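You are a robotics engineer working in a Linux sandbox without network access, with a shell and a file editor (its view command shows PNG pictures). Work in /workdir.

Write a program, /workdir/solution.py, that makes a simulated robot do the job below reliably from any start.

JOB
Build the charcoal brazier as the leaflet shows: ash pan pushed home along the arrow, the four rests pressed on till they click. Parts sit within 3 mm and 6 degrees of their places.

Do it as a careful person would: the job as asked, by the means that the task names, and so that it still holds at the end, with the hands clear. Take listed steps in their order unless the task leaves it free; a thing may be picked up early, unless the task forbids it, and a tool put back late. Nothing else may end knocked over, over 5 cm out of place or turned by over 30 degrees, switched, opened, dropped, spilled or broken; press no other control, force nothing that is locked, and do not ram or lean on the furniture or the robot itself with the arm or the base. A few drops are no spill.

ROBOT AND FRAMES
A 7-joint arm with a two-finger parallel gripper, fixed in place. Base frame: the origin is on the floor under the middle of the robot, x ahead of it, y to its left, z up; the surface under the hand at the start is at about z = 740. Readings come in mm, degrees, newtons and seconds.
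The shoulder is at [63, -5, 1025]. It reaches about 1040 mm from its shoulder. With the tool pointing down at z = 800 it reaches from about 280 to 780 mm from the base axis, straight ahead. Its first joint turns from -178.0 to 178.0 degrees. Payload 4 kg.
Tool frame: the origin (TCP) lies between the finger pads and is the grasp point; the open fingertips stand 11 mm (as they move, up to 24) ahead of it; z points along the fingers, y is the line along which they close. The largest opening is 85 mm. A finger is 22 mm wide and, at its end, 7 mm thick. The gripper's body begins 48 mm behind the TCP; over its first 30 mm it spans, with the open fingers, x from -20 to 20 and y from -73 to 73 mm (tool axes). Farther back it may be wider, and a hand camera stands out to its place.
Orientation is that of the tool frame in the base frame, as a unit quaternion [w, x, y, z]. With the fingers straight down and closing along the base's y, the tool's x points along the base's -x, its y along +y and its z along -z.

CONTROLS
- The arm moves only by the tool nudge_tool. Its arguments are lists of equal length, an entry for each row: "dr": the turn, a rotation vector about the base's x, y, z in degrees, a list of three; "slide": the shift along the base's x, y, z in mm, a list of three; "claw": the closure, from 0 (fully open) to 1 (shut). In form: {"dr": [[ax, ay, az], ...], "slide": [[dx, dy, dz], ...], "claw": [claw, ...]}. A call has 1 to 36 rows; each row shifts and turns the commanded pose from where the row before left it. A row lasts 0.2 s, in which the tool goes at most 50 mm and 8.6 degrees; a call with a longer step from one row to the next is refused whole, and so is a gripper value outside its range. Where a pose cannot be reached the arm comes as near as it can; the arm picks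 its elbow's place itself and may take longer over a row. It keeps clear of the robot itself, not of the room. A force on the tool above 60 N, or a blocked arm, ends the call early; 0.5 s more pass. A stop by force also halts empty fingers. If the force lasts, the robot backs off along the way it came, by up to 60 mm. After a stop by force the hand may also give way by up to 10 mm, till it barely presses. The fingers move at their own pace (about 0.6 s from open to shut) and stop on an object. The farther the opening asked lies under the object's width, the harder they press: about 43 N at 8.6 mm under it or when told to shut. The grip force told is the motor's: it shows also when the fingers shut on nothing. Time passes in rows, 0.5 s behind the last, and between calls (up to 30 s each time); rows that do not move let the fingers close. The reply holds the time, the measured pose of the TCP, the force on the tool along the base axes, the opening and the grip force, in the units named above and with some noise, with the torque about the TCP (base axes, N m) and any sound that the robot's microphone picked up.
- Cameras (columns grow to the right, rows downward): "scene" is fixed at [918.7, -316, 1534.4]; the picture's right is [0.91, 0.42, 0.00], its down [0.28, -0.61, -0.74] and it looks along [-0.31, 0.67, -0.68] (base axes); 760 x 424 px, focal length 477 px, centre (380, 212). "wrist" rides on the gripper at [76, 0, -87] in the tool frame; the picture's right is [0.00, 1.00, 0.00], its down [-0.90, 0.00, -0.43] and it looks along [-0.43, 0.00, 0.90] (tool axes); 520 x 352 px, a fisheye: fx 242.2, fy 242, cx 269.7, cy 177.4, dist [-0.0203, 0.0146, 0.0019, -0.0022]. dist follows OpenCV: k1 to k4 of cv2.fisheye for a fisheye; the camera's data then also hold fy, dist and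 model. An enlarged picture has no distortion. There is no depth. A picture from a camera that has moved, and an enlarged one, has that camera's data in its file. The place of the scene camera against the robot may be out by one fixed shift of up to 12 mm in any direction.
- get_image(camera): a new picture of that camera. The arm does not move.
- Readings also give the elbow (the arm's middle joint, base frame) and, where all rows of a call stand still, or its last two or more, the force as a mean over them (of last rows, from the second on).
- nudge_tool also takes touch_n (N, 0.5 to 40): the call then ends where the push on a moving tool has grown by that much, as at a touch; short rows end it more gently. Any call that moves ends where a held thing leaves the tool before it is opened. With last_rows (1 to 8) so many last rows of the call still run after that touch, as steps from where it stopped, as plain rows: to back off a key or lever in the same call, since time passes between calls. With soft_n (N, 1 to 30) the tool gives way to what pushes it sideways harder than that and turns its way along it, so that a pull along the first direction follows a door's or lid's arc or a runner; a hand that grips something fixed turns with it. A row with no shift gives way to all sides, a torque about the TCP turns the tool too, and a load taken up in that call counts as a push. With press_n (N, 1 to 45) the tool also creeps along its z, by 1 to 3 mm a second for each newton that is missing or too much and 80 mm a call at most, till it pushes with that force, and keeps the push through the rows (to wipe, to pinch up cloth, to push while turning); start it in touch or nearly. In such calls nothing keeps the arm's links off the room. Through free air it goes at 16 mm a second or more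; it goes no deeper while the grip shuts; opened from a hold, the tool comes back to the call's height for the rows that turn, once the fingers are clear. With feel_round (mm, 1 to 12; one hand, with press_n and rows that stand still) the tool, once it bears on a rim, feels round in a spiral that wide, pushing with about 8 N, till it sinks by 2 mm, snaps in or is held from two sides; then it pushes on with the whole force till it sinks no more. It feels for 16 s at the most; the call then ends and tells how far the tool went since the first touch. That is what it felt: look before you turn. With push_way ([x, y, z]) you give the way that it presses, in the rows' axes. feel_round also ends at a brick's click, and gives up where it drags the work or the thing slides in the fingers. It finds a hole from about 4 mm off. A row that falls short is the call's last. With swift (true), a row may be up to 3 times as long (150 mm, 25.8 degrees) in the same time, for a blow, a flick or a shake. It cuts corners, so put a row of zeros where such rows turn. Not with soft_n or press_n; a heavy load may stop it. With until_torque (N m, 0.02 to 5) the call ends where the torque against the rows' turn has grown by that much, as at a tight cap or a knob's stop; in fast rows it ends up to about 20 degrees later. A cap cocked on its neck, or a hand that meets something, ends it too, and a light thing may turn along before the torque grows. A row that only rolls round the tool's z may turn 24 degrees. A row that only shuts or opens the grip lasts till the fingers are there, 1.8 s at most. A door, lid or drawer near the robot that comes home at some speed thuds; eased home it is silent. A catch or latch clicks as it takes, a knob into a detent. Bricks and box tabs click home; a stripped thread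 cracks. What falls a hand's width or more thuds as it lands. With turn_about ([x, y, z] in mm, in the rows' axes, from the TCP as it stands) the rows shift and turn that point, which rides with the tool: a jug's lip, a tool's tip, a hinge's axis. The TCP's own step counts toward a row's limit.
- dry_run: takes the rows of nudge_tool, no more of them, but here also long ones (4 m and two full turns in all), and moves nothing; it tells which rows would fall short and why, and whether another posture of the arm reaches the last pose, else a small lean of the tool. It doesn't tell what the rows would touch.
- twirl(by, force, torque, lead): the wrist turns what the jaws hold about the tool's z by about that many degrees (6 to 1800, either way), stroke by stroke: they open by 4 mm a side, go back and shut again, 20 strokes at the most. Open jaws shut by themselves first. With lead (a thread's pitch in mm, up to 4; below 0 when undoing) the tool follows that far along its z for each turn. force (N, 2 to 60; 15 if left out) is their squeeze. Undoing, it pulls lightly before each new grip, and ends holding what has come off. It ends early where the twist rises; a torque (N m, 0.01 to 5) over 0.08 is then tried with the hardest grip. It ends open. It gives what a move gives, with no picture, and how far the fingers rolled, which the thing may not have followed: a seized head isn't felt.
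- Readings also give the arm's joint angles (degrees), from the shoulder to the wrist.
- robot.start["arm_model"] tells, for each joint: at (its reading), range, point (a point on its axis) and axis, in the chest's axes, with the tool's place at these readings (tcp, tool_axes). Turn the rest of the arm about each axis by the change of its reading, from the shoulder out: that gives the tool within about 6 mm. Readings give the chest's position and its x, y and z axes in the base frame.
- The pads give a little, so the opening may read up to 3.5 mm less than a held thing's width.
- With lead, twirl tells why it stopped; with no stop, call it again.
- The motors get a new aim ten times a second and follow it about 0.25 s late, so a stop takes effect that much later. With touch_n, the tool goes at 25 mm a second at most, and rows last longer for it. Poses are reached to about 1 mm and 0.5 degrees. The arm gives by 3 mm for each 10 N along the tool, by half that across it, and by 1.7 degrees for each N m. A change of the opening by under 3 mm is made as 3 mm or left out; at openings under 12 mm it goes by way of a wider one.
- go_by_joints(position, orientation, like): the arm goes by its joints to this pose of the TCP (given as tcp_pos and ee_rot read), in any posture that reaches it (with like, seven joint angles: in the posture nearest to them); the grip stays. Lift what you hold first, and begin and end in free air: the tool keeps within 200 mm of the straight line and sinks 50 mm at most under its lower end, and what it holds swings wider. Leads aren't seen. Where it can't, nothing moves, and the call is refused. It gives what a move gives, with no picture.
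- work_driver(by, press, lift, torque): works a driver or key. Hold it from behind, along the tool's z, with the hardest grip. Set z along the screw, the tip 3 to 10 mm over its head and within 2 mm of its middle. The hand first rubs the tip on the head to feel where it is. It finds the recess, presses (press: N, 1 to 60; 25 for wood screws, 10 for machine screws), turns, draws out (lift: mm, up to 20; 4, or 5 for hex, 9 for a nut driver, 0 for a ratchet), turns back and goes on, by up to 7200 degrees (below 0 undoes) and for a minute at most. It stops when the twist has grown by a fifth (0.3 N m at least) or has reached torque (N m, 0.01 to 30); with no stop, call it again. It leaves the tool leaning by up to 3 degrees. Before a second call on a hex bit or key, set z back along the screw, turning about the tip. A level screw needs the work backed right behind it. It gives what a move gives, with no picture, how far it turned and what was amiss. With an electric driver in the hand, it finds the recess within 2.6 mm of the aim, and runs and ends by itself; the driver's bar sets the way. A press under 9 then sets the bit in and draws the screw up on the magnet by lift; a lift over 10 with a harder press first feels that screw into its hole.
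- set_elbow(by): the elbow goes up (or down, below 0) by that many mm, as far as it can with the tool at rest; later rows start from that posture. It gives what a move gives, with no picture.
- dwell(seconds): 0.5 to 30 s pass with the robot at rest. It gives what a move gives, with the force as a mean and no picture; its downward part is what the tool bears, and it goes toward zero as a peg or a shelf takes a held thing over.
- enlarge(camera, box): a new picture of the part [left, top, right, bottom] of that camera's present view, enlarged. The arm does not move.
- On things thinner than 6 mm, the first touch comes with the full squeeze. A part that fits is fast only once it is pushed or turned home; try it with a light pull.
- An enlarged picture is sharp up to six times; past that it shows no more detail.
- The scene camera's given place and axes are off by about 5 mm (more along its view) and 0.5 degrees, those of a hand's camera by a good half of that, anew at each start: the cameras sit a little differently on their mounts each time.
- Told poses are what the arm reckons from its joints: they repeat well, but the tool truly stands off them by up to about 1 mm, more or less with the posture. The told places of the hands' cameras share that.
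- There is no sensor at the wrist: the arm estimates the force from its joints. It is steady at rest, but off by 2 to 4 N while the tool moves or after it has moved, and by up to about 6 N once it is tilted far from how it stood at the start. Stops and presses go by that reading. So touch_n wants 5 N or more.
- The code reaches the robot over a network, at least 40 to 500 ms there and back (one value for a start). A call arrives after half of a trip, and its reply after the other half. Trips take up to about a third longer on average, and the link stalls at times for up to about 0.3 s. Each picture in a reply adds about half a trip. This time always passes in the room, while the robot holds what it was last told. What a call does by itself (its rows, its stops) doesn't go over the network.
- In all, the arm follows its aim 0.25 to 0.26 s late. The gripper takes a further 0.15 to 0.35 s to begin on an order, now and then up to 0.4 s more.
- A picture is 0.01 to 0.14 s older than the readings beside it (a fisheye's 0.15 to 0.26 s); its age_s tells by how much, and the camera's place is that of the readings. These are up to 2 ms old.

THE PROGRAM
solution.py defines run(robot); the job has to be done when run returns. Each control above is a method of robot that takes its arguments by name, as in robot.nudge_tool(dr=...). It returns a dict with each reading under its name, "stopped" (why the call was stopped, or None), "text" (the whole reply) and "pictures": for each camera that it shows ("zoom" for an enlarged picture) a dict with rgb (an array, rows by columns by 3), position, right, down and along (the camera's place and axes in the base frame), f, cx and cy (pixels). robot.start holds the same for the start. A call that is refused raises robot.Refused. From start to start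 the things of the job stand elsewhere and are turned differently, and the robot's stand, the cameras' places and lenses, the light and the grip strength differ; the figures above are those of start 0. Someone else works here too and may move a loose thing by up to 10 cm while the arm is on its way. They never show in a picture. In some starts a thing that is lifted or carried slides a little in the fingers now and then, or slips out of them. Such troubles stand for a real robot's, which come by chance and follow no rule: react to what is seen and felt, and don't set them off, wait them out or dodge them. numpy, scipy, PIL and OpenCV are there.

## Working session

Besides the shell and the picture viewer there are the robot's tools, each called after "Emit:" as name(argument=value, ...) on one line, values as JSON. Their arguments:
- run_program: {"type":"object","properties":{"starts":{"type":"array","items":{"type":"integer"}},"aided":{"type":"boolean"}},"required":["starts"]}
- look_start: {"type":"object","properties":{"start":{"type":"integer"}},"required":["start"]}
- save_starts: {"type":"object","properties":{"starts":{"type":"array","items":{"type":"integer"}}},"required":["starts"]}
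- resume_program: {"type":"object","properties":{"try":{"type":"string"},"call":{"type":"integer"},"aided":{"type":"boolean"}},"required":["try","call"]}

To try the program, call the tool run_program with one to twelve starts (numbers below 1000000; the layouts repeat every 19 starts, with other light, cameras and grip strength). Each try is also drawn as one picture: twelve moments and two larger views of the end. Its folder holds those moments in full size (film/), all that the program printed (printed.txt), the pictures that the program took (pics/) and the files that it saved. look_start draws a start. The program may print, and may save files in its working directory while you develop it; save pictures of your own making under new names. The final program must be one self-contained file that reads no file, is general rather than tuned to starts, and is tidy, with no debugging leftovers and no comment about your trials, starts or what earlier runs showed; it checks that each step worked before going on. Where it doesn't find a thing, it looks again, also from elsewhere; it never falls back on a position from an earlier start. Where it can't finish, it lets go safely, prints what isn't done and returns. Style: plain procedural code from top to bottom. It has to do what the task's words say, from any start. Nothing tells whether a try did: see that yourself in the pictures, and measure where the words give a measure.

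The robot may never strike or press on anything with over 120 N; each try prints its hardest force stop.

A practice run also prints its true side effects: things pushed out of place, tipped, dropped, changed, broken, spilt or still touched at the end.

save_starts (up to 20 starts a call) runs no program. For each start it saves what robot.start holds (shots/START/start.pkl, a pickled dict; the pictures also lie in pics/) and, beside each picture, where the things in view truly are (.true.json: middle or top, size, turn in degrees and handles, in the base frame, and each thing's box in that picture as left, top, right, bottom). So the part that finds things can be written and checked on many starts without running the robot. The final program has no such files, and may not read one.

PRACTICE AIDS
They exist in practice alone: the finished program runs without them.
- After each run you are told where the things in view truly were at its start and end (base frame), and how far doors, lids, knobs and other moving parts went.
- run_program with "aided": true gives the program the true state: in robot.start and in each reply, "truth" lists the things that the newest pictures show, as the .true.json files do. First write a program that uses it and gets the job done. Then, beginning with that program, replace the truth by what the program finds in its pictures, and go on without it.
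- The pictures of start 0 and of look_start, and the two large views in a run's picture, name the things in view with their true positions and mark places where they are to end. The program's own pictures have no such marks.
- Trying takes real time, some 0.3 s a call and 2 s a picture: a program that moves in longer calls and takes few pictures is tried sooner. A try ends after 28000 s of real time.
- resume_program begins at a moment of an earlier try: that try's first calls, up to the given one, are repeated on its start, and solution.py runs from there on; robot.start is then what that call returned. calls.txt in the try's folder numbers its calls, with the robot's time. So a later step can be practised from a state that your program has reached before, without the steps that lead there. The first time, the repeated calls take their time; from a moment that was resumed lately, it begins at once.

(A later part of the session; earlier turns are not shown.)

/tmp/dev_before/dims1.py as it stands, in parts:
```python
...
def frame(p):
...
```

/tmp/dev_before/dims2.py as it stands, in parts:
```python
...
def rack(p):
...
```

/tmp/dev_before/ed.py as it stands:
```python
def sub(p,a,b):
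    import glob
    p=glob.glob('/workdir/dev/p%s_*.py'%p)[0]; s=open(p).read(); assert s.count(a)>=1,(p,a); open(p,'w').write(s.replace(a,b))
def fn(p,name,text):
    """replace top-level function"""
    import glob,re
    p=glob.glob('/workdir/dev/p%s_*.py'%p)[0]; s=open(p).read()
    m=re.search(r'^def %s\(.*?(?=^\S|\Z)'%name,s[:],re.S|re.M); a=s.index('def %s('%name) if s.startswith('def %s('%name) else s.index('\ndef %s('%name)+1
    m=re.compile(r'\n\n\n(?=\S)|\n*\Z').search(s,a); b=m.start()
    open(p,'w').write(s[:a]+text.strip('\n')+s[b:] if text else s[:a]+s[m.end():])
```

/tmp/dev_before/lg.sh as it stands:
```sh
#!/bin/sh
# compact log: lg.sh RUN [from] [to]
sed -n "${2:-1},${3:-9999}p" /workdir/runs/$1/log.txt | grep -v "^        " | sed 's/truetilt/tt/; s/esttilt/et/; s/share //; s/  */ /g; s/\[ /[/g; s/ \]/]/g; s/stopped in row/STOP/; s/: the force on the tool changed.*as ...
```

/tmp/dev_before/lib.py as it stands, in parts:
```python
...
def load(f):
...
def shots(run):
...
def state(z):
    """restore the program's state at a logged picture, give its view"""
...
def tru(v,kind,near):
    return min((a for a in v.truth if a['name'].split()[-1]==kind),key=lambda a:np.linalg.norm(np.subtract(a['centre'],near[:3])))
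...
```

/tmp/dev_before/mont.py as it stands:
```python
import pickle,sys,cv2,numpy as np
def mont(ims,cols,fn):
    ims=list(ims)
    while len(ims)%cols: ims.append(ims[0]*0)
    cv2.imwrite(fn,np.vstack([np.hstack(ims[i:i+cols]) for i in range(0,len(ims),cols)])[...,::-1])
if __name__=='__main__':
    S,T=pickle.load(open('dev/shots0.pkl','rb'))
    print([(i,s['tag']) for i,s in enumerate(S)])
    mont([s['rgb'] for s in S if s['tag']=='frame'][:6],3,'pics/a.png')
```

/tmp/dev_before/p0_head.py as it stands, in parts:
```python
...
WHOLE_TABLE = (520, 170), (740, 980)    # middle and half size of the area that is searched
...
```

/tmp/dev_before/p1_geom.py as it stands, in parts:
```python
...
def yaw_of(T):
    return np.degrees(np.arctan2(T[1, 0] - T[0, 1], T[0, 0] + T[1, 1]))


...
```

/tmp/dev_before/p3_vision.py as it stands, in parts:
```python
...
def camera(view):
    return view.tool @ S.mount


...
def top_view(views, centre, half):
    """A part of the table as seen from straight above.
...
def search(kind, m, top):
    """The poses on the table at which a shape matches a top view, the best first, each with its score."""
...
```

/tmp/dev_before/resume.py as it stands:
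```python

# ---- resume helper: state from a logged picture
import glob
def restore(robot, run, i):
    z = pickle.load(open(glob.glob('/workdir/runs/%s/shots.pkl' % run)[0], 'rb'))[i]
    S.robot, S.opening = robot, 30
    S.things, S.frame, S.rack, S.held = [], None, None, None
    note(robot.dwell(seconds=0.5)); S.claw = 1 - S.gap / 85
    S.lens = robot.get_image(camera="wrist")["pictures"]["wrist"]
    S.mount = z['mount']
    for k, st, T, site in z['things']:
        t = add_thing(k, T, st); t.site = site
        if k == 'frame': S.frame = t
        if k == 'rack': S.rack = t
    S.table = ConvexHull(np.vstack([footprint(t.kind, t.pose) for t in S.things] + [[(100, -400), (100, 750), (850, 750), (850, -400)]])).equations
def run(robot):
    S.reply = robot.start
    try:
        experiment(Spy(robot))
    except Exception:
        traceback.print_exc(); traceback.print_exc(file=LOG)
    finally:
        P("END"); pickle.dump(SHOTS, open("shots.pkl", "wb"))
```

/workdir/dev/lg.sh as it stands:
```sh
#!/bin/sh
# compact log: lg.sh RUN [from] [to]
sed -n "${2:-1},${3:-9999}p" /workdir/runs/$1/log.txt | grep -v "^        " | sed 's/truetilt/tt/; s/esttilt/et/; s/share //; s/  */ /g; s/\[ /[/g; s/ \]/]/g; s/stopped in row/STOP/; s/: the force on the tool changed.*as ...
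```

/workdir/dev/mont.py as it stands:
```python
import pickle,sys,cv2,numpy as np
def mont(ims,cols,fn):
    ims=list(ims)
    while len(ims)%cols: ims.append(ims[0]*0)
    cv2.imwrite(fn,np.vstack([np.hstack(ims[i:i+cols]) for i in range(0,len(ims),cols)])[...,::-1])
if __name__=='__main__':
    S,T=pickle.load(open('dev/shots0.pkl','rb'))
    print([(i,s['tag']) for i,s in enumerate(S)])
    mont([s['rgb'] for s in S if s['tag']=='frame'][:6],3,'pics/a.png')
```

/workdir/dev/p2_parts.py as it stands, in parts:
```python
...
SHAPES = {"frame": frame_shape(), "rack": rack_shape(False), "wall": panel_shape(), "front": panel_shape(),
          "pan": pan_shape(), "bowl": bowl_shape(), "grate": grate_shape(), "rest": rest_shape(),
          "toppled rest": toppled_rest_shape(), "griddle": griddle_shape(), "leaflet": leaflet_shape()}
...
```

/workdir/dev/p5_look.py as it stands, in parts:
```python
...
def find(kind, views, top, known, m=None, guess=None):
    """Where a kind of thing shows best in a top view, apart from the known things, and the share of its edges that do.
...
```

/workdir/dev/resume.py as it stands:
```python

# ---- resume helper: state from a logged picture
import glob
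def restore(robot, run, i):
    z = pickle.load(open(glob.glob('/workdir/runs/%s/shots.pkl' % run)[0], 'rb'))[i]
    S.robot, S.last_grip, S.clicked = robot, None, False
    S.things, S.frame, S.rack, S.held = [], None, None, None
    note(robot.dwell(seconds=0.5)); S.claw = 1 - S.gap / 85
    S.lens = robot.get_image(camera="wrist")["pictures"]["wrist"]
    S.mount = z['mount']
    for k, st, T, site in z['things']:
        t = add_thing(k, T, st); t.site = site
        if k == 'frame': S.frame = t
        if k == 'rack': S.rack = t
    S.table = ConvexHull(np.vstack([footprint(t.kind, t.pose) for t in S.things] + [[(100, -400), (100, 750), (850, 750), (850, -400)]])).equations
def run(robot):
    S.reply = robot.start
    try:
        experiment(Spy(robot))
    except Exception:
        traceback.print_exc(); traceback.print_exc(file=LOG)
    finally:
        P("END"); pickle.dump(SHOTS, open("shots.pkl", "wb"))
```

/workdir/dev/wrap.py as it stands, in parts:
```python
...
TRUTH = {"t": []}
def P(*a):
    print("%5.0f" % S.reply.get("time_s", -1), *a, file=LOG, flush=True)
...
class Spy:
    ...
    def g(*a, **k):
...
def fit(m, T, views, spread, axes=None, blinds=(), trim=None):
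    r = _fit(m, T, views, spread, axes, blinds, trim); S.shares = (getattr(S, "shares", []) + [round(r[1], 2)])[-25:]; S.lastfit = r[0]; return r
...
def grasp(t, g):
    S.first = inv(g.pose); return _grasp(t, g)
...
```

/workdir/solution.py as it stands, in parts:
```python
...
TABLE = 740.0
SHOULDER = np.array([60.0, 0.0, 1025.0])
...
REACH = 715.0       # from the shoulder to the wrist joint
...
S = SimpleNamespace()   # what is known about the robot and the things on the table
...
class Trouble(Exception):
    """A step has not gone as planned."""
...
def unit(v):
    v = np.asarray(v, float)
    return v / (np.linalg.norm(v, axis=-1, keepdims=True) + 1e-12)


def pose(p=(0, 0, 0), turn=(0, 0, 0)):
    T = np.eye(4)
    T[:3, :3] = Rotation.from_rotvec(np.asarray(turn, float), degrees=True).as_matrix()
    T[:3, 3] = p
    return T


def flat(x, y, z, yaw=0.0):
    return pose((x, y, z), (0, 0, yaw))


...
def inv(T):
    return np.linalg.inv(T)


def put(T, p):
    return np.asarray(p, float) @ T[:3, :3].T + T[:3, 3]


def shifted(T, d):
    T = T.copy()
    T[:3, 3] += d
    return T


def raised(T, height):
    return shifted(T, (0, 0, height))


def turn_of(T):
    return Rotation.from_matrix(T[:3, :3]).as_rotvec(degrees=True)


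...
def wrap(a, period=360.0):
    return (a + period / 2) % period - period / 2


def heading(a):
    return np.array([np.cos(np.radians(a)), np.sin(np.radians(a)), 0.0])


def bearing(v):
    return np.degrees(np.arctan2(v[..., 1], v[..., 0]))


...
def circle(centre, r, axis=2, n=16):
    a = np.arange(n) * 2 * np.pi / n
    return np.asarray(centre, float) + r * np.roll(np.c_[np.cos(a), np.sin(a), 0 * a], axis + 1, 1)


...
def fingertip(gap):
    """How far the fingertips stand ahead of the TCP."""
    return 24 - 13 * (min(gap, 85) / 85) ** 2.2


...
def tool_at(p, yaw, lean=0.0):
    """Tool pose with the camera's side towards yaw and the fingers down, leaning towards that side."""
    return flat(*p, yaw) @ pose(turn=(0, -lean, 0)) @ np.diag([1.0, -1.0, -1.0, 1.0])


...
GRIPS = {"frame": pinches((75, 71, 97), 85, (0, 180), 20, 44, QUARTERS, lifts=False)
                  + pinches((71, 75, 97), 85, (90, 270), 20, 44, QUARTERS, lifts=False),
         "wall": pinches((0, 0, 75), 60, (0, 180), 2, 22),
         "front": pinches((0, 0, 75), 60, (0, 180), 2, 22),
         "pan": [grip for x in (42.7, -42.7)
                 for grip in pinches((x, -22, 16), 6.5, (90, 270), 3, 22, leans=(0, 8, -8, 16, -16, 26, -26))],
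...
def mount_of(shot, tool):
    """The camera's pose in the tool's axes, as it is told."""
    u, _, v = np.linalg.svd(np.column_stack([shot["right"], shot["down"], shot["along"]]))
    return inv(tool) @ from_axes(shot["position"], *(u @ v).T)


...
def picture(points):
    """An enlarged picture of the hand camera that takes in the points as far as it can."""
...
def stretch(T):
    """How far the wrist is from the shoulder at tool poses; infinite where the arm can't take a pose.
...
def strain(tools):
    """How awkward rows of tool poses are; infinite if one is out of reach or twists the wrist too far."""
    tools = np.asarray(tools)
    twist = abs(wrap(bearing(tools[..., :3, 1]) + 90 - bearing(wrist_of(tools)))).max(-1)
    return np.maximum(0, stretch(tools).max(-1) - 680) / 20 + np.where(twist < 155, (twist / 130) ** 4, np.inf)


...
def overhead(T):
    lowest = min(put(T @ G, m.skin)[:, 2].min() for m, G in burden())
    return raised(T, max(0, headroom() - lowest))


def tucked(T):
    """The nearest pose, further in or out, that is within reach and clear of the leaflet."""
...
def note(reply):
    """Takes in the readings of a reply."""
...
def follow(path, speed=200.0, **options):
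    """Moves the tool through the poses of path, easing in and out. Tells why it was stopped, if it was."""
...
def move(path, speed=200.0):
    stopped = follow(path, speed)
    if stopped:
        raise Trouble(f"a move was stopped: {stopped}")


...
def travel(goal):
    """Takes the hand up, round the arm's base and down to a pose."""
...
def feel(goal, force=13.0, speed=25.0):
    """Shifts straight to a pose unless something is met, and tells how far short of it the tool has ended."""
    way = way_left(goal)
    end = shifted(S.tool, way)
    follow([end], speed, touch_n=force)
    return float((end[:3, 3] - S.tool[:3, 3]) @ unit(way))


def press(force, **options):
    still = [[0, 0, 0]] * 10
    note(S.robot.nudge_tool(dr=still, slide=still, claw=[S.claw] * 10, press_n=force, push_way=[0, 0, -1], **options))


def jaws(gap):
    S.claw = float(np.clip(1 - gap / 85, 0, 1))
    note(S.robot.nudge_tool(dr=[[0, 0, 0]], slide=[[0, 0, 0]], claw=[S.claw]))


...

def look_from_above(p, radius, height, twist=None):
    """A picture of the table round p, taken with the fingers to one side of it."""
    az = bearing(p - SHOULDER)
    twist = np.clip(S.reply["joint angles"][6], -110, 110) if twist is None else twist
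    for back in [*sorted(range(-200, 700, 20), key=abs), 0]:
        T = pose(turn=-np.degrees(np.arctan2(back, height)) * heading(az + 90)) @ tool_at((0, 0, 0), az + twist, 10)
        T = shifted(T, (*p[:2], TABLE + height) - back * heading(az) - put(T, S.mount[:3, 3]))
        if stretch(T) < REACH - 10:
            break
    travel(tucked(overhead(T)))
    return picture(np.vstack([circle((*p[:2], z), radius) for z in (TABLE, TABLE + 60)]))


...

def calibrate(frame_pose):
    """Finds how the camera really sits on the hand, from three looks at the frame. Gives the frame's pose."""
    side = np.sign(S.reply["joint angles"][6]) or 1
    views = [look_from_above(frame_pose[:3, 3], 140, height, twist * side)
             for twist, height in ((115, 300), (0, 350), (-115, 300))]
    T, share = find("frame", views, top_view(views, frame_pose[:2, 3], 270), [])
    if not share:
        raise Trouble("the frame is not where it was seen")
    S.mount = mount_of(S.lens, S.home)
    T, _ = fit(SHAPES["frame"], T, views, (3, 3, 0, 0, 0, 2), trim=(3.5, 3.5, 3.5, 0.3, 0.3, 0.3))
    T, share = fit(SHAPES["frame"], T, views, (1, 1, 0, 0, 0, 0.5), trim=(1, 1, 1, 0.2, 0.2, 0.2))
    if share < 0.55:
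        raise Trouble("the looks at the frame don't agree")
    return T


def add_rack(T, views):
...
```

View /workdir/runs/023_start51/film.png

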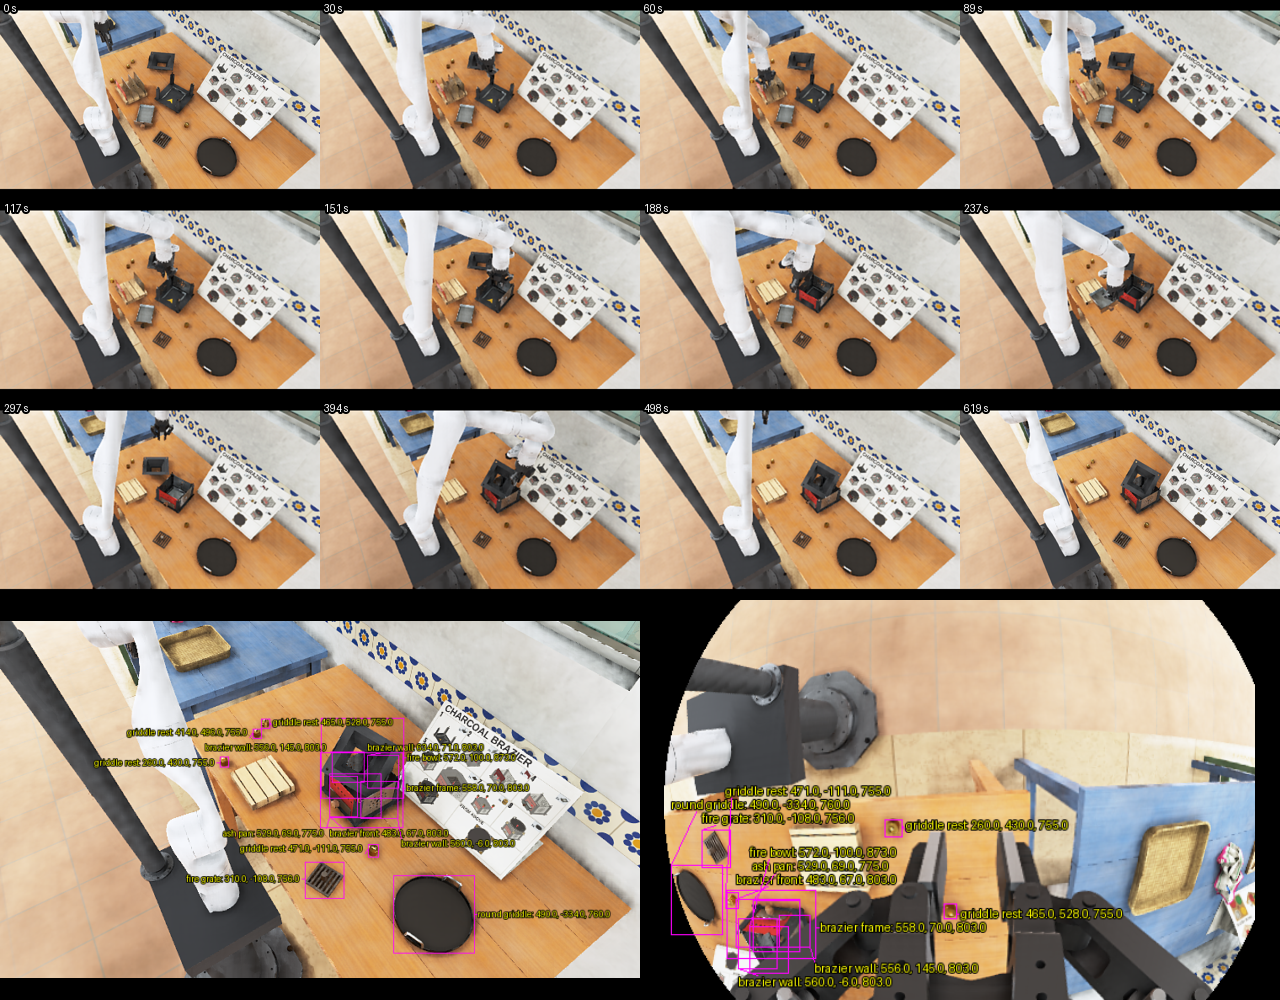

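```bash
cd /workdir; export OMP_NUM_THREADS=1; cat > /tmp/a.py <<'E'
exec(open('/workdir/dev/lib.py').read())
for run in ('023_start56','023_start54'):
    Z=shots(run); V=[state(z) for z in Z[:8]]
    for i,v in enumerate(V): print(i,[ (a['centre'],a['yaw']) for a in v.truth if 'frame' in a['name']], camera(v)[:3,3])
    top=top_view(V[:5],*WHOLE_TABLE)
    for sc,T in search('frame',SHAPES['frame'],top)[:5]: 
        T2,sh=fit(SHAPES['frame'],T,V[:5],(2.5,2.5,0,0,0,3)); print('%.2f'%sc,T[:2,3],yaw_of(T),sh)
    T,share=find('frame',V[:5],top,[]); print(T[:2,3],share)
    top=top_view(V[5:8],T[:2,3],270)
    for sc,T in search('frame',SHAPES['frame'],top)[:5]: 
        T2,sh=fit(SHAPES['frame'],T,V[5:8],(2.5,2.5,0,0,0,3)); print('  %.2f'%sc,T[:2,3],yaw_of(T),sh,T2[:2,3],yaw_of(T2))
    if '56' in run: cv2.imwrite('/tmp/m.png',np.vstack([np.hstack([cv2.resize(v.rgb[...,::-1],(360,360)) for v in V[k:k+4]]) for k in (0,4)]))
E
python /tmp/a.py; dev/lg.sh 023_start51 | sed -n '1,200p' | grep -n -A22 "======== bowl" | head -60
```

```text
0 [([542.0, -44.0, 803.0], -90.0)] [ 427.45 -408.49 1240.73]
1 [([542.0, -44.0, 803.0], -90.0)] [ 589.86 -151.24 1239.61]
2 [([542.0, -44.0, 803.0], -90.0)] [ 588.37  150.66 1240.23]
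3 [([542.0, -44.0, 803.0], -90.0)] [ 427.41  408.7  1240.17]
4 [([542.0, -44.0, 803.0], -90.0)] [ 155.83  541.86 1239.35]
5 [([527.0, 13.0, 803.0], -87.0)] [ 534.29  -47.75 1040.11]
6 [([527.0, 13.0, 803.0], -87.0)] [ 534.94  -47.77 1090.31]
7 [([527.0, 13.0, 803.0], -87.0)] [ 533.98  -47.2  1039.95]
1.21 [533. -45.] -91.13925170898438 0.6361278891563416
0.67 [494.  -6.] 0.0 0.3208152651786804
0.62 [491. -84.] 173.16455078125 0.29838377237319946
0.57 [455. -33.] 68.35443115234375 0.2755536437034607
0.42 [677. 258.] 173.16455078125 0.3752283016840616
[534.72 -47.47] 0.6361278891563416
  1.16 [525.72  12.53] -86.58227539062503 0.2736477553844452 [526.97  14.33] -87.44077692306733
  0.72 [483.72 -26.47] 173.16455078125 0.1836194545030594 [482.92 -26.03] 172.6590032914116
  0.69 [483.72  51.53] 4.556962013244629 0.21513861417770386 [484.92  51.67] 3.801615242477693
  0.56 [450.72  15.53] 86.582275390625 0.14209963381290436 [449.96  14.5 ] 86.68355586537291
  0.55 [447.72   0.53] 109.3670883178711 0.14877036213874817 [446.09   1.82] 111.92772747823362
0 [([568.0, 410.0, 803.0], -46.0)] [ 155.49  541.13 1239.26]
1 [([568.0, 410.0, 803.0], -46.0)] [ 427.73  408.26 1240.25]
2 [([568.0, 410.0, 803.0], -46.0)] [ 590.01  151.52 1241.19]
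3 [([568.0, 410.0, 803.0], -46.0)] [ 588.28 -151.06 1239.59]
4 [([568.0, 410.0, 803.0], -46.0)] [ 428.02 -409.22 1240.  ]
5 [([568.0, 410.0, 803.0], -46.0)] [ 537.25  382.32 1039.31]
6 [([568.0, 410.0, 803.0], -46.0)] [ 569.57  407.66 1090.54]
7 [([568.0, 410.0, 803.0], -46.0)] [ 538.86  382.79 1040.56]
1.30 [572. 408.] -45.569610595703146 0.7697578330798908
0.67 [563. 345.] -154.93670654296875 0.24098844712789455
0.66 [509. 405.] 54.68354415893555 0.25041012271164087
0.57 [533. 345.] 164.0506286621094 0.19113270695341428
0.43 [470. 663.] 164.0506286621094 0.2792655130393173
[569.6  407.62] 0.7697578330798908
  1.33 [566.6  410.62] -45.569610595703146 0.31886985898017883 [565.01 413.34] -45.48249519424511
  0.71 [512.6  413.62] 41.012657165527344 0.18128365278244019 [511.71 412.81] 44.37908948157463
  0.70 [566.6  353.62] -136.7088623046875 0.13965719938278198 [564.2  353.15] -135.90350540812622
  0.52 [524.6  344.62] 164.0506286621094 0.11147454380989075 [525.88 344.97] 162.61257415993316
  0.49 [542.6  380.62] 136.7088623046875 0.22821801900863647 [540.7  382.86] 134.6234211834412
101: 277 install ======== bowl #196
102- 281 confirm bowl True pic40 [0.89] err [-0. 1.3 -0.] yaw -0.1 tt 0 et 0.0
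103- 281 confirm rest True pic40 [0.8] err [-0.6 0.8 -1.2] yaw -0.0 tt 0 et 0.0
104- 281 confirm rest True pic40 [0.88] err [-0.2 0.7 -1.3] yaw 0.0 tt 0 et 0.0
105- 287 spot bowl True pic41 [0.77, 0.76] err [-0.9 1.3 -0.] yaw -0.1 tt 0 et 0.0
106- 289 #206 rows 9 tcp [553.8 438.8 819.8] F [0.4 -0.3 1.] gap 23.9 touch 13.0 
107- 291 feel short 0.2
108- 292 !! grasp #207 the fingers have not closed on the bowl
109- 292 recover #207
110: 295 install ======== bowl #209
111- 298 confirm bowl False pic42 [0.08] err [59.1 22.3 -0.] yaw -7.1 tt 0 et 0.0
112- 298 confirm rest True pic42 [0.87] err [-1.2 0.4 -1.2] yaw -0.0 tt 0 et 0.0
113- 298 confirm rest True pic42 [0.78] err [-0.9 0.3 -1.3] yaw 0.0 tt 0 et 0.0
114- 298 spot bowl True pic42 [0.85] err [-0.2 0.4 -0.] yaw 0.7 tt 0 et 0.0
115- 303 spot bowl True pic43 [0.71, 0.71] err [-0.5 0.9 -0.] yaw 0.7 tt 0 et 0.0
116- 304 #219 rows 9 tcp [489. 410.6 817.5] F [-1.1 -0.9 2.] gap 23.9 touch 13.0 
117- 306 feel short -0.3
118- 308 grasp bowl True gap 3.9 lean 0 j1-az 13 j2 52 j7 30 F 20
119- 310 gauge pic44 [0.77, 0.77] moved [0.8 0.3 2. 1.5 0.1 -0.1] err [-0.7 1.2 -0.8] yaw -0.2 tt 2 et 2.2 TRUEoff [0.3 0.4 3.4]
120- 310 line_up #223
121- 316 !! move #226 the bowl has left the fingers
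122- 316 recover #226
123- 318 seek #227
124- 321 spot bowl False pic45 [0.21] err [-45. -94. -98.] yaw -15.0 tt 39 et 0.0
125- 327 spot bowl False pic46 [] err [-45. -94. -98.] yaw -15.0 tt 39 et 0.0
126- 348 spot bowl False pic51 [] err [-45. -94. -98.] yaw -15.0 tt 39 et 0.0
127- 348 !! seek #249 the bowl is not to be found
128- 348 recover #249
129: 348 install ======== bowl #249
130- 356 confirm bowl False pic52 [0.1] err [-45. -94. -98.] yaw -15.0 tt 39 et 0.0
131- 356 confirm grate True pic52 [0.89] err [1.2 0.8 -0.] yaw 0.0 tt 0 et 0.0
132- 356 spot bowl False pic52 [] err [-45. -94. -98.] yaw -15.0 tt 39 et 0.0
133- 356 seek #252
134- 358 spot bowl False pic53 [0.18] err [-45. -94. -98.] yaw -15.0 tt 39 et 0.0
135- 366 spot bowl False pic54 [] err [-45. -94. -98.] yaw -15.0 tt 39 et 0.0
136- 386 spot bowl False pic59 [] err [-45. -94. -98.] yaw -15.0 tt 39 et 0.0
137- 386 !! seek #273 the bowl is not to be found
138- 386 recover #273
139: 386 install ======== bowl #273
140- 394 confirm bowl False pic60 [0.08] err [-45. -94. -98.] yaw -15.0 tt 39 et 0.0
141- 394 confirm grate True pic60 [0.93] err [1.1 0.3 -0.] yaw 0.0 tt 0 et 0.0
142- 394 spot bowl False pic60 [] err [-45. -94. -98.] yaw -15.0 tt 39 et 0.0
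143- 394 seek #276
144- 397 spot bowl False pic61 [0.16] err [-45. -94. -98.] yaw -15.0 tt 39 et 0.0
145- 405 spot bowl False pic62 [] err [-45. -94. -98.] yaw -15.0 tt 39 et 0.0
146- 425 spot bowl False pic67 [] err [-45. -94. -98.] yaw -15.0 tt 39 et 0.0
147- 425 !! seek #297 the bowl is not to be found
148- 425 recover #297
149: 425 install ======== bowl #297
150- 433 confirm bowl False pic68 [0.11] err [-45. -94. -98.] yaw -15.0 tt 39 et 0.0
151- 433 confirm grate True pic68 [0.88] err [0.9 0.6 -0.] yaw 0.1 tt 0 et 0.0
152- 433 spot bowl False pic68 [] err [-45. -94. -98.] yaw -15.0 tt 39 et 0.0
153- 433 seek #300
154- 436 spot bowl False pic69 [0.16] err [-45. -94. -98.] yaw -15.0 tt 39 et 0.0
155- 444 spot bowl False pic70 [] err [-45. -94. -98.] yaw -15.0 tt 39 et 0.0
156- 464 spot bowl False pic75 [] err [-45. -94. -98.] yaw -15.0 tt 39 et 0.0
157- 464 !! seek #321 the bowl is not to be found
158- 464 recover #321
159: 464 install ======== bowl #321
160- 472 confirm bowl False pic76 [0.11] err [-45. -94. -98.] yaw -15.0 tt 39 et 0.0
```

View /tmp/m.png

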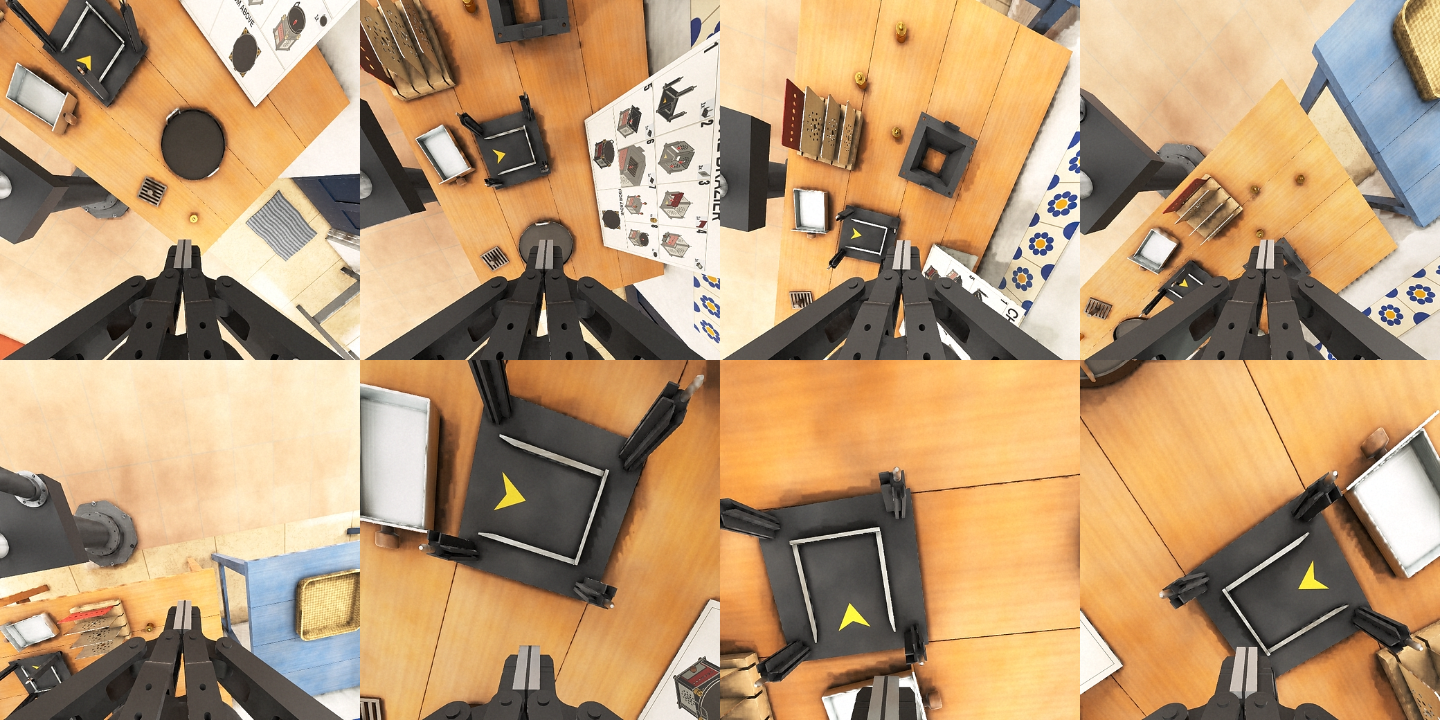

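```bash
cd /workdir; export OMP_NUM_THREADS=1; cat > /tmp/e.py <<'E'
exec(open('/workdir/dev/ed.py').read())
fn(5,'calibrate','''
def calibrate(frame_pose):
    """Finds how the camera really sits on the hand, from three looks at the frame. Gives the frame's pose."""
    side = np.sign(S.reply["joint angles"][6]) or 1
    views = [look_from_above(frame_pose[:3, 3], 140, height, twist * side)
             for twist, height in ((115, 300), (0, 350), (-115, 300))]
    m = SHAPES["frame"]
    for _, T in search("frame", m, top_view(views, frame_pose[:2, 3], 270))[:2]:
        S.mount = mount_of(S.lens, S.home)
        T, _ = fit(m, T, views, (3, 3, 0, 0, 0, 2), trim=(3.5, 3.5, 3.5, 0.3, 0.3, 0.3))
        T, share = fit(m, T, views, (1, 1, 0, 0, 0, 0.5), trim=(1, 1, 1, 0.2, 0.2, 0.2))
        if share > 0.55:
            return T
    S.mount = mount_of(S.lens, S.home)
    raise Trouble("the looks at the frame don't agree")
''')
fn(5,'look_from_above','''
def look_from_above(p, radius, height, twist=None, aside=(0, 0, 0)):
    """A picture of the table round p, from over it or over a point aside of it, with the fingers out of the way."""
    az = bearing(p - SHOULDER)
    twist = np.clip(S.reply["joint angles"][6], -110, 110) if twist is None else twist
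    for back in [*sorted(range(-200, 700, 20), key=abs), 0]:
        d = aside - back * heading(az)
        slant = np.degrees(np.arctan2(np.linalg.norm(d), height)) * unit(np.cross((0, 0, 1), d))
        T = pose(turn=slant) @ tool_at((0, 0, 0), az + twist, 10)
        T = shifted(T, (*p[:2], TABLE + height) + d - put(T, S.mount[:3, 3]))
        if stretch(T) < REACH - 10:
            break
    travel(tucked(overhead(T)))
    return picture(np.vstack([circle((*p[:2], z), radius) for z in (TABLE, TABLE + 60)]))
''')
E
python /tmp/e.py; cat > /tmp/a.py <<'E'
exec(open('/workdir/dev/lib.py').read())
import os
for d in sorted(glob.glob('/workdir/runs/02[23]_start*')):
    run=os.path.basename(d); Z=shots(run); V=[state(z) for z in Z[:8]]; m=SHAPES['frame']; M0=S.mount
    a=tru(V[7],'frame',(0,0,0)); 
    for _, T in search("frame", m, top_view(V[5:8], np.array(a['centre'][:2]), 270))[:2]:
        S.mount=M0
        T, s0 = fit(m, T, V[5:8], (3, 3, 0, 0, 0, 2), trim=(3.5, 3.5, 3.5, 0.3, 0.3, 0.3))
        T, share = fit(m, T, V[5:8], (1, 1, 0, 0, 0, 0.5), trim=(1, 1, 1, 0.2, 0.2, 0.2))
        D=inv(M0)@S.mount
        print(run,'%.2f %.2f'%(s0,share),T[:2,3]-a['centre'][:2],D[:3,3],turn_of(D),end=' | ' )
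    print()
E
python /tmp/a.py | cut -c1-130; grep -n "install\|spot\|#" runs/023_start51/log.txt | head -8
cat > dev/exp5.py <<'E'
def wall_truth(near):
    look_from_above(np.array([*near[:2], TABLE]), 150, 330)
    a = min((a for a in TRUTH['t'] if a['name'].endswith('wall')), key=lambda a: np.linalg.norm(np.subtract(a['centre'][:2], near[:2])))
    print('wall', a['centre'], a['yaw'], a.get('tilt'))
    return a
def experiment(robot):
    global VERBOSE
    restore(robot, '023_start51', 8)
    w = max((t for t in S.things if t.kind == 'wall'), key=lambda t: t.pose[0, 3])
    grip = min((g for g in GRIPS['wall'] if g.lean == 0), key=lambda g: strain([w.pose @ g.pose]))
    print(grasp(w, grip))
    G = flat(535, 285, TABLE, yaw_of(w.pose) + 10)
    s = np.sign(G[0, 1])
    G = G @ pose(turn=(25 * s, 0, 0))
    travel(raised(G @ inv(S.grip), 30)); feel(raised(G @ inv(S.grip), 0.5)); S.held = None; jaws(60); move([raised(S.tool, 60)])
    S.things.remove(w)
    a = wall_truth((490, 285))
    VERBOSE = True
    # drag
    jaws(50)
    T = tool_at((*a['centre'][:2], TABLE + 2 + fingertip(50)), 90)
    travel(raised(T, 20)); feel(raised(T, -5), 8); note(robot.dwell(seconds=0.5)); print('F', S.reply['contact_force'], S.tool[2, 3] - fingertip(50) - TABLE)
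    side = max((S.rack.pose @ flat(0, 0, 0, k) @ flat(0, 74.3, 0) for k in (0, 180)), key=lambda P: P[0, 3])
    goal = put(side, (0, 55, 0))
    U = pose(turn=(0, 0, wrap(yaw_of(side) - a['yaw'], 180))) @ S.tool; U[:3, 3] = (*goal[:2], S.tool[2, 3])
    follow([U], 30, press_n=10, push_way=[0, 0, -1]); print('goal', goal, yaw_of(side))
    move([raised(S.tool, 40)])
    a = wall_truth(goal)
    # pivot
    jaws(30)
    hand = min((tool_at((0, 0, 0), y) for y in (0, 180)), key=lambda H: strain([side @ flat(0, 80, 60) @ H]))
    def at(y, z, lean):
        return side @ pose((0, y, z), (-lean, 0, 0)) @ pose((0, -15, fingertip(30))) @ hand
    travel(at(106, 25, 6)); feel(at(106, -4, 6), 6); note(robot.dwell(seconds=0.5))
    def where(): return (inv(side) @ S.tool @ inv(hand) @ pose((0, 15, -fingertip(30))))[:3, 3]
    print('down', where(), S.reply['contact_force'])
    feel(S.tool @ inv(at(106, 0, 6)) @ at(85, 0, 6), 10); note(robot.dwell(seconds=0.5))
    print('pushed', where(), S.reply['contact_force'])
    D = S.tool @ inv(at(90, 0, 6))
    for part in (range(3, 16, 3), range(20, 41, 5), range(45, 61, 5)):
        follow([D @ at(88.5 * heading(t)[0], 88.5 * heading(t)[1], 6) for t in part], 25); note(robot.dwell(seconds=0.5))
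        print('arc', where(), S.reply['contact_force']); picture(circle(put(side, (0, 50, 20)), 90))
        print([(a['centre'], a.get('tilt')) for a in TRUTH['t'] if a['name'].endswith('wall') and a['centre'][0] > 390])
    follow([D @ at(25, 76, 3), D @ at(17, 61, 0)], 25); picture(circle(put(side, (0, 50, 20)), 90))
    jaws(0); print('gap', S.gap); move([raised(S.tool, 40)], 60); picture(circle(put(side, (0, 0, 80)), 90))
    print([(a['centre'], a.get('tilt')) for a in TRUTH['t'] if a['name'].endswith('wall') and a['centre'][0] > 390], S.tool[:3, 3])
E
cat dev/p[0-9]_*.py dev/wrap.py dev/resume.py dev/exp5.py > solution.py
```

```text
022_start38 0.90 0.90 [ 0.28 -0.46] [ 0.9   0.31 -6.71] [-0.06  0.2   0.06] | 022_start38 0.19 0.19 [-57.02  -4.72] [ 1.24 -0.44 -
022_start42 0.93 0.92 [-0.56 -1.32] [-3.88  2.29  0.16] [0.09 0.03 0.05] | 022_start42 0.18 0.19 [ 12.34 -62.1 ] [-2.92  1.99 -0.3
022_start45 0.93 0.93 [-0.05  0.16] [-4.19  3.21  0.24] [ 0.14 -0.14 -0.06] | 022_start45 0.17 0.17 [ 8.01 55.68] [-0.84  0.88 -1.
022_start46 0.94 0.94 [-0.31  0.19] [-0.42  3.84 -3.4 ] [0.16 0.15 0.01] | 022_start46 0.20 0.21 [  0.5  -52.79] [-0.28  1.61 -0.0
022_start47 0.92 0.92 [0.11 0.04] [ 0.73 -0.72  0.69] [ 0.1  -0.23 -0.12] | 022_start47 0.18 0.18 [-37.35 -46.94] [-0.82 -1.63  1.
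022_start48 0.91 0.91 [-0.44  0.3 ] [-1.75  0.58 -2.5 ] [-0.1 -0.1 -0. ] | 022_start48 0.30 0.31 [-52.33   9.53] [-1.62  2.03 -5.3
022_start49 0.90 0.90 [-0.64  0.21] [-3.6  -0.76 -2.79] [0.03 0.08 0.02] | 022_start49 0.18 0.18 [ 7.47 59.08] [-0.93 -1.52 -0.85]
022_start50 0.90 0.90 [0.41 0.53] [-2.05 -0.63 -1.61] [-0.16  0.03  0.08] | 022_start50 0.19 0.18 [26.23 50.02] [-1.38  0.87 -2.78
023_start38 0.88 0.88 [ 0.43 -0.28] [ 0.68  0.66 -6.39] [0.03 0.26 0.02] | 023_start38 0.21 0.21 [-56.53  -3.64] [ 1.4  -0.52  1.8
023_start50 0.92 0.92 [0.62 0.3 ] [-1.87 -0.92 -1.73] [-0.25  0.01  0.23] | 023_start50 0.23 0.26 [25.75 48.45] [-1.42  0.71 -4.19
023_start51 0.90 0.90 [0.31 0.79] [-1.58  0.4   2.01] [ 0.06 -0.27 -0.11] | 023_start51 0.27 0.27 [-48.   21.9] [-2.73  0.91 -1.41
023_start52 0.90 0.90 [-0.04  0.05] [ 0.13 -0.03  1.39] [-0.1  -0.01 -0.02] | 023_start52 0.20 0.20 [-55.4   5.7] [-0.28  0.1  -0.
023_start53 0.91 0.91 [-0.09 -0.53] [-1.05 -1.86 -4.38] [ 0.41 -0.07  0.01] | 023_start53 0.23 0.23 [-55.7   -8.51] [-2.7  -1.99  
023_start54 0.89 0.89 [-0.97  0.03] [-0.47 -3.67  1.05] [ 0.19 -0.14 -0.09] | 023_start54 0.19 0.19 [-56.29   3.39] [ 1.25 -0.51 -
023_start55 0.90 0.90 [0.62 0.18] [-1.1   2.    2.18] [-0.14 -0.24 -0.01] | 023_start55 0.29 0.29 [51.88 13.16] [-1.6   3.66 -3.04
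023_start56 0.91 0.91 [ 0.49 -0.98] [ 7.87 -1.17  3.7 ] [-0.   -0.08 -0.08] | 023_start56 0.21 0.22 [-39.62 -39.89] [ 5.43 -0.7   
17:   36 install ======== wall #24
19:   58     #31 rows 8 tcp [304.9 280.8 831.8] F [-0.1 -0.3  1.5] gap 22.1 touch 13.0  
23:   64 line_up #35
26:   72     #44 rows 25 tcp [601.3 118.2 841.7] F [-3.5 -3.2 -0.3] gap 2.3 touch 13.0  
30:   84 install ======== wall #50
32:   90     #57 rows 9 tcp [344.3 281.5 831.8] F [-0.8 -1.1  0.9] gap 22.1 touch 13.0  
36:   96 line_up #61
39:  105     #70 rows 25 tcp [504.8 162.1 841.7] F [-1.7  0.   4.1] gap 2.1 touch 13.0  
```

Emit:
resume_program(try="023_start51", call=24, aided=true)

```text
start 51: the program ran to its end; ended at 76 s after 27 calls; force stops 0; side effects: none; picture: runs/024_start51/film.png
truly, at the start (base frame, mm): brazier frame middle [530.0, 91.0, 803.0], turned -70.0 degrees; brazier front middle [263.0, 280.0, 793.0], turned -90.0 degrees; brazier wall middle [303.0, 280.0, 793.0], turned -90.0 degrees; brazier wall middle [347.0, 280.0, 793.0], turned -90.0 degrees; brazier wall middle [387.0, 280.0, 793.0], turned -90.0 degrees; ash pan middle [304.0, 63.0, 757.0], turned -41.0 degrees; fire bowl middle [623.0, 385.0, 775.0], turned -40.0 degrees; fire grate middle [310.0, -108.0, 756.0], turned 113.0 degrees; round griddle middle [490.0, -334.0, 760.0], turned 18.0 degrees; griddle rest middle [260.0, 430.0, 755.0], turned -31.0 degrees; griddle rest middle [414.0, 496.0, 755.0], turned 19.0 degrees; griddle rest middle [465.0, 528.0, 755.0], turned 65.0 degrees; griddle rest middle [471.0, -111.0, 755.0], turned 174.0 degrees
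truly, at the end (base frame, mm): brazier frame middle [530.0, 91.0, 803.0], turned -70.0 degrees; brazier front middle [263.0, 280.0, 793.0], turned -90.0 degrees; brazier wall middle [303.0, 280.0, 793.0], turned -90.0 degrees; brazier wall middle [347.0, 280.0, 793.0], turned -90.0 degrees; brazier wall middle [471.0, 281.0, 741.0], turned -86.0 degrees; ash pan middle [304.0, 63.0, 757.0], turned -41.0 degrees; fire bowl middle [681.0, 359.0, 775.0], turned -39.0 degrees; fire grate middle [310.0, -108.0, 756.0], turned 113.0 degrees; round griddle middle [490.0, -334.0, 760.0], turned 18.0 degrees; griddle rest middle [260.0, 430.0, 755.0], turned -31.0 degrees; griddle rest middle [414.0, 496.0, 755.0], turned 19.0 degrees; griddle rest middle [465.0, 528.0, 755.0], turned 65.0 degrees; griddle rest middle [471.0, -111.0, 755.0], turned 174.0 degrees
True
wall [505.0, 277.0, 741.0] -79.0 90
F [-1.8, -1.7, 2.5] 2.8453464877537726
goal [454.  281.2 740. ] -89.82247706235167
Traceback (most recent call last):
  File "solution.py", line 1722, in run
    experiment(Spy(robot))
    ~~~~~~~~~~^^^^^^^^^^^^
  File "solution.py", line 1753, in experiment
    move([raised(S.tool, 40)])
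    ~~~~^^^^^^^^^^^^^^^^^^^^^^
  File "solution.py", line 1656, in g
    r = f(*a, **k)
  File "solution.py", line 836, in move
    raise Trouble(f"a move was stopped: {stopped}")
<run_path>.Trouble: a move was stopped: stopped in row 1: the held thing left the tool; the commanded pose is now the measured one
```

```bash
cd /workdir; dev/lg.sh 024_start51 | tail -22 | head -12; sed -i 's/    move(\[raised(S.tool, 40)\])/    print(S.tool[:3, 3], S.gap); up = raised(S.tool, 40); follow([up]) and move([up])/; s/follow(\[U\], 30, press_n=10/follow([U], 30, press_n=14/' dev/exp5.py; cat dev/p[0-9]_*.py dev/wrap.py dev/resume.py dev/exp5.py > solution.py
```

```text
 59 feel short 0.6
 65 #21 rows 1 tcp [479.2 227. 973.] F [0.5 -2. 1.4] gap 50.4 touch None 
 67 #22 rows 2 tcp [505.9 277.1 906.5] F [-0.4 -0.5 0.] gap 50.4 touch None 
 68 #23 rows 8 tcp [503.8 276.5 780.9] F [0.3 -0.8 1.8] gap 50.4 touch None 
 70 #24 rows 5 tcp [505.7 276.4 762.7] F [-1.8 -1.7 3.1] gap 50.4 touch 8 STOP 5 touch much a 
 72 feel short 5.8
 73 #26 rows 9 tcp [456.4 282.2 762.] F [1.2 -0.8 12.2] gap 51.2 touch None 
 76 #27 rows 1 tcp [453.5 281.4 795.7] F [-0.5 -0.6 0.6] gap 49.9 touch None STOP 1: the held thing left the tool; the commande 
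 76 !! move #27 a move was stopped: STOP 1: the held thing left the tool; the commanded pose is now the measured one
Traceback (most recent call last):
 File "solution.py", line 1722, in run
 experiment(Spy(robot))
```

Emit:
resume_program(try="023_start51", call=24, aided=true)

```text
start 51: the program ran to its end; ended at 112 s after 58 calls; force stops 0; side effects: none; picture: runs/025_start51/film.png
truly, at the start (base frame, mm): brazier frame middle [530.0, 91.0, 803.0], turned -70.0 degrees; brazier front middle [263.0, 280.0, 793.0], turned -90.0 degrees; brazier wall middle [303.0, 280.0, 793.0], turned -90.0 degrees; brazier wall middle [347.0, 280.0, 793.0], turned -90.0 degrees; brazier wall middle [387.0, 280.0, 793.0], turned -90.0 degrees; ash pan middle [304.0, 63.0, 757.0], turned -41.0 degrees; fire bowl middle [623.0, 385.0, 775.0], turned -40.0 degrees; fire grate middle [310.0, -108.0, 756.0], turned 113.0 degrees; round griddle middle [490.0, -334.0, 760.0], turned 18.0 degrees; griddle rest middle [260.0, 430.0, 755.0], turned -31.0 degrees; griddle rest middle [414.0, 496.0, 755.0], turned 19.0 degrees; griddle rest middle [465.0, 528.0, 755.0], turned 65.0 degrees; griddle rest middle [471.0, -111.0, 755.0], turned 174.0 degrees
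truly, at the end (base frame, mm): brazier frame middle [530.0, 91.0, 803.0], turned -70.0 degrees; brazier front middle [263.0, 280.0, 793.0], turned -90.0 degrees; brazier wall middle [303.0, 280.0, 793.0], turned -90.0 degrees; brazier wall middle [347.0, 280.0, 793.0], turned -90.0 degrees; brazier wall middle [470.0, 281.0, 741.0], turned -86.0 degrees; ash pan middle [304.0, 63.0, 757.0], turned -41.0 degrees; fire bowl middle [681.0, 359.0, 775.0], turned -39.0 degrees; fire grate middle [310.0, -108.0, 756.0], turned 113.0 degrees; round griddle middle [490.0, -334.0, 760.0], turned 18.0 degrees; griddle rest middle [260.0, 430.0, 755.0], turned -31.0 degrees; griddle rest middle [414.0, 496.0, 755.0], turned 19.0 degrees; griddle rest middle [465.0, 528.0, 755.0], turned 65.0 degrees; griddle rest middle [471.0, -111.0, 755.0], turned 174.0 degrees
True
wall [504.0, 277.0, 741.0] -78.0 90
F [0.3, 0.8, 2.7] 2.7453464877538636
goal [453.8 281.2 740. ] -89.77932854135713
[457.5 283.4 762.3] 50.4
wall [470.0, 281.0, 741.0] -86.0 90
down [ -0.7 106.9   3. ] [-0.4, -0.4, 2.0]
pushed [-0.3 85.3  3.2] [-0.7, -0.5, 0.6]
arc [-0.5 80.7 25.4] [-0.2, -0.7, 1.4]
[([470.0, 281.0, 741.0], 90)]
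arc [-0.9 63.  60.4] [-0.5, 0.5, 0.0]
[([470.0, 281.0, 741.0], 90)]
arc [-0.2 38.9 79. ] [-0.1, 0.1, 0.4]
[([470.0, 281.0, 741.0], 90)]
gap 0.0
[([470.0, 281.0, 741.0], 90)] [396.5 281.7 867.1]
```

```bash
cd /workdir; python - <<'E'
s=open('dev/exp5.py').read()
s=s.replace("    follow([U], 30, press_n=14","    press(12); follow([U], 30, press_n=12")
s=s.replace("travel(at(106, 25, 6)); feel(at(106, -4, 6), 6)","y0 = put(inv(side), a['centre'])[1] + 54; travel(at(y0, 25, 6)); feel(at(y0, -4, 6), 6)")
s=s.replace("inv(at(106, 0, 6))","inv(at(y0, 0, 6))")
open('dev/exp5.py','w').write(s)
E
cat dev/p[0-9]_*.py dev/wrap.py dev/resume.py dev/exp5.py > solution.py
```

```text
(no output)
```

Emit:
resume_program(try="023_start51", call=24, aided=true)

```text
start 51: the program ran to its end; ended at 115 s after 56 calls; force stops 0; side effects: none; picture: runs/026_start51/film.png
truly, at the start (base frame, mm): brazier frame middle [530.0, 91.0, 803.0], turned -70.0 degrees; brazier front middle [263.0, 280.0, 793.0], turned -90.0 degrees; brazier wall middle [303.0, 280.0, 793.0], turned -90.0 degrees; brazier wall middle [347.0, 280.0, 793.0], turned -90.0 degrees; brazier wall middle [387.0, 280.0, 793.0], turned -90.0 degrees; ash pan middle [304.0, 63.0, 757.0], turned -41.0 degrees; fire bowl middle [623.0, 385.0, 775.0], turned -40.0 degrees; fire grate middle [310.0, -108.0, 756.0], turned 113.0 degrees; round griddle middle [490.0, -334.0, 760.0], turned 18.0 degrees; griddle rest middle [260.0, 430.0, 755.0], turned -31.0 degrees; griddle rest middle [414.0, 496.0, 755.0], turned 19.0 degrees; griddle rest middle [465.0, 528.0, 755.0], turned 65.0 degrees; griddle rest middle [471.0, -111.0, 755.0], turned 174.0 degrees
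truly, at the end (base frame, mm): brazier frame middle [530.0, 91.0, 803.0], turned -70.0 degrees; brazier front middle [263.0, 280.0, 793.0], turned -90.0 degrees; brazier wall middle [303.0, 280.0, 793.0], turned -90.0 degrees; brazier wall middle [347.0, 280.0, 793.0], turned -90.0 degrees; brazier wall middle [399.0, 280.0, 785.0], turned -90.0 degrees; ash pan middle [304.0, 63.0, 757.0], turned -41.0 degrees; fire bowl middle [681.0, 359.0, 775.0], turned -39.0 degrees; fire grate middle [310.0, -108.0, 756.0], turned 113.0 degrees; round griddle middle [490.0, -334.0, 760.0], turned 18.0 degrees; griddle rest middle [260.0, 430.0, 755.0], turned -31.0 degrees; griddle rest middle [414.0, 496.0, 755.0], turned 19.0 degrees; griddle rest middle [465.0, 528.0, 755.0], turned 65.0 degrees; griddle rest middle [471.0, -111.0, 755.0], turned 174.0 degrees
True
wall [507.0, 278.0, 741.0] -80.0 90
F [-1.5, -0.7, 0.6] 2.9453464877537954
goal [454.  281.2 740. ] -89.7322655275171
[455.  282.8 762.8] 48.9
wall [472.0, 281.0, 741.0] -86.0 90
down [ -0.5 127.2   1. ] [-0.7, -0.4, 1.3]
pushed [ 0.3 88.5  1.9] [4.9, -1.4, 0.1]
arc [ 0.3 84.8 25.2] [7.0, -1.1, 1.5]
[([443.0, 282.0, 753.0], 106)]
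arc [-0.4 65.7 60.7] [5.8, -2.1, 4.9]
[([433.0, 283.0, 771.0], 132)]
arc [-0.1 41.5 79.7] [4.0, -0.3, 8.8]
[([421.0, 282.0, 780.0], 152)]
gap 0.0
Traceback (most recent call last):
  File "solution.py", line 1722, in run
    experiment(Spy(robot))
    ~~~~~~~~~~^^^^^^^^^^^^
  File "solution.py", line 1771, in experiment
    jaws(0); print('gap', S.gap); move([raised(S.tool, 40)], 60); picture(circle(put(side, (0, 0, 80)), 90))
                                  ~~~~^^^^^^^^^^^^^^^^^^^^^^^^^^
  File "solution.py", line 1656, in g
    r = f(*a, **k)
  File "solution.py", line 836, in move
    raise Trouble(f"a move was stopped: {stopped}")
<run_path>.Trouble: a move was stopped: stopped in row 4: the held thing left the tool; the commanded pose is now the measured one
```

```bash
cd /workdir; dev/lg.sh 026_start51 | grep -B8 -A1 "!! move" | cut -c1-120; dev/lg.sh 026_start51 | sed -n '/#24 /,/#28 /p' | cut -c1-100; python - <<'E'
import pickle,cv2,numpy as np,glob
Z=pickle.load(open('/workdir/runs/026_start51/shots.pkl','rb'))
ims=[cv2.resize(cv2.imdecode(z['rgb'],1)[...,::-1],(400,400)) for z in Z[-5:]]
cv2.imwrite('/tmp/m.png',np.hstack(ims[0:1]+ims[2:]))
E
```

```text
 92 #38 rows 9 tcp [474.9 280.8 765.8] F [5. -1.5 0.1] gap 31.2 touch 10 
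 94 feel short 3.2
 96 #40 rows 5 tcp [471. 280.9 789.2] F [6.8 -1.1 1.7] gap 31.7 touch None 
 100 #44 rows 8 tcp [452.1 281.2 824.5] F [5.8 -2.1 4.8] gap 31.7 touch None 
 104 #48 rows 6 tcp [427.9 280.9 843.7] F [3.7 -0.2 9.] gap 31.2 touch None 
 108 #52 rows 8 tcp [411.9 280.8 844.6] F [13.7 -4.3 39.5] gap 35.9 touch None 
 112 #55 rows 1 tcp [406.8 281.4 852.6] F [4.6 -7.7 57.7] gap 0.0 touch None 
 113 #56 rows 4 tcp [395.3 277.7 859.7] F [-0.1 -0.9 0.3] gap 0.0 touch None STOP 4: the held thing left the tool; the c
 115 !! move #56 a move was stopped: STOP 4: the held thing left the tool; the commanded pose is now the measured one
Traceback (most recent call last):
```

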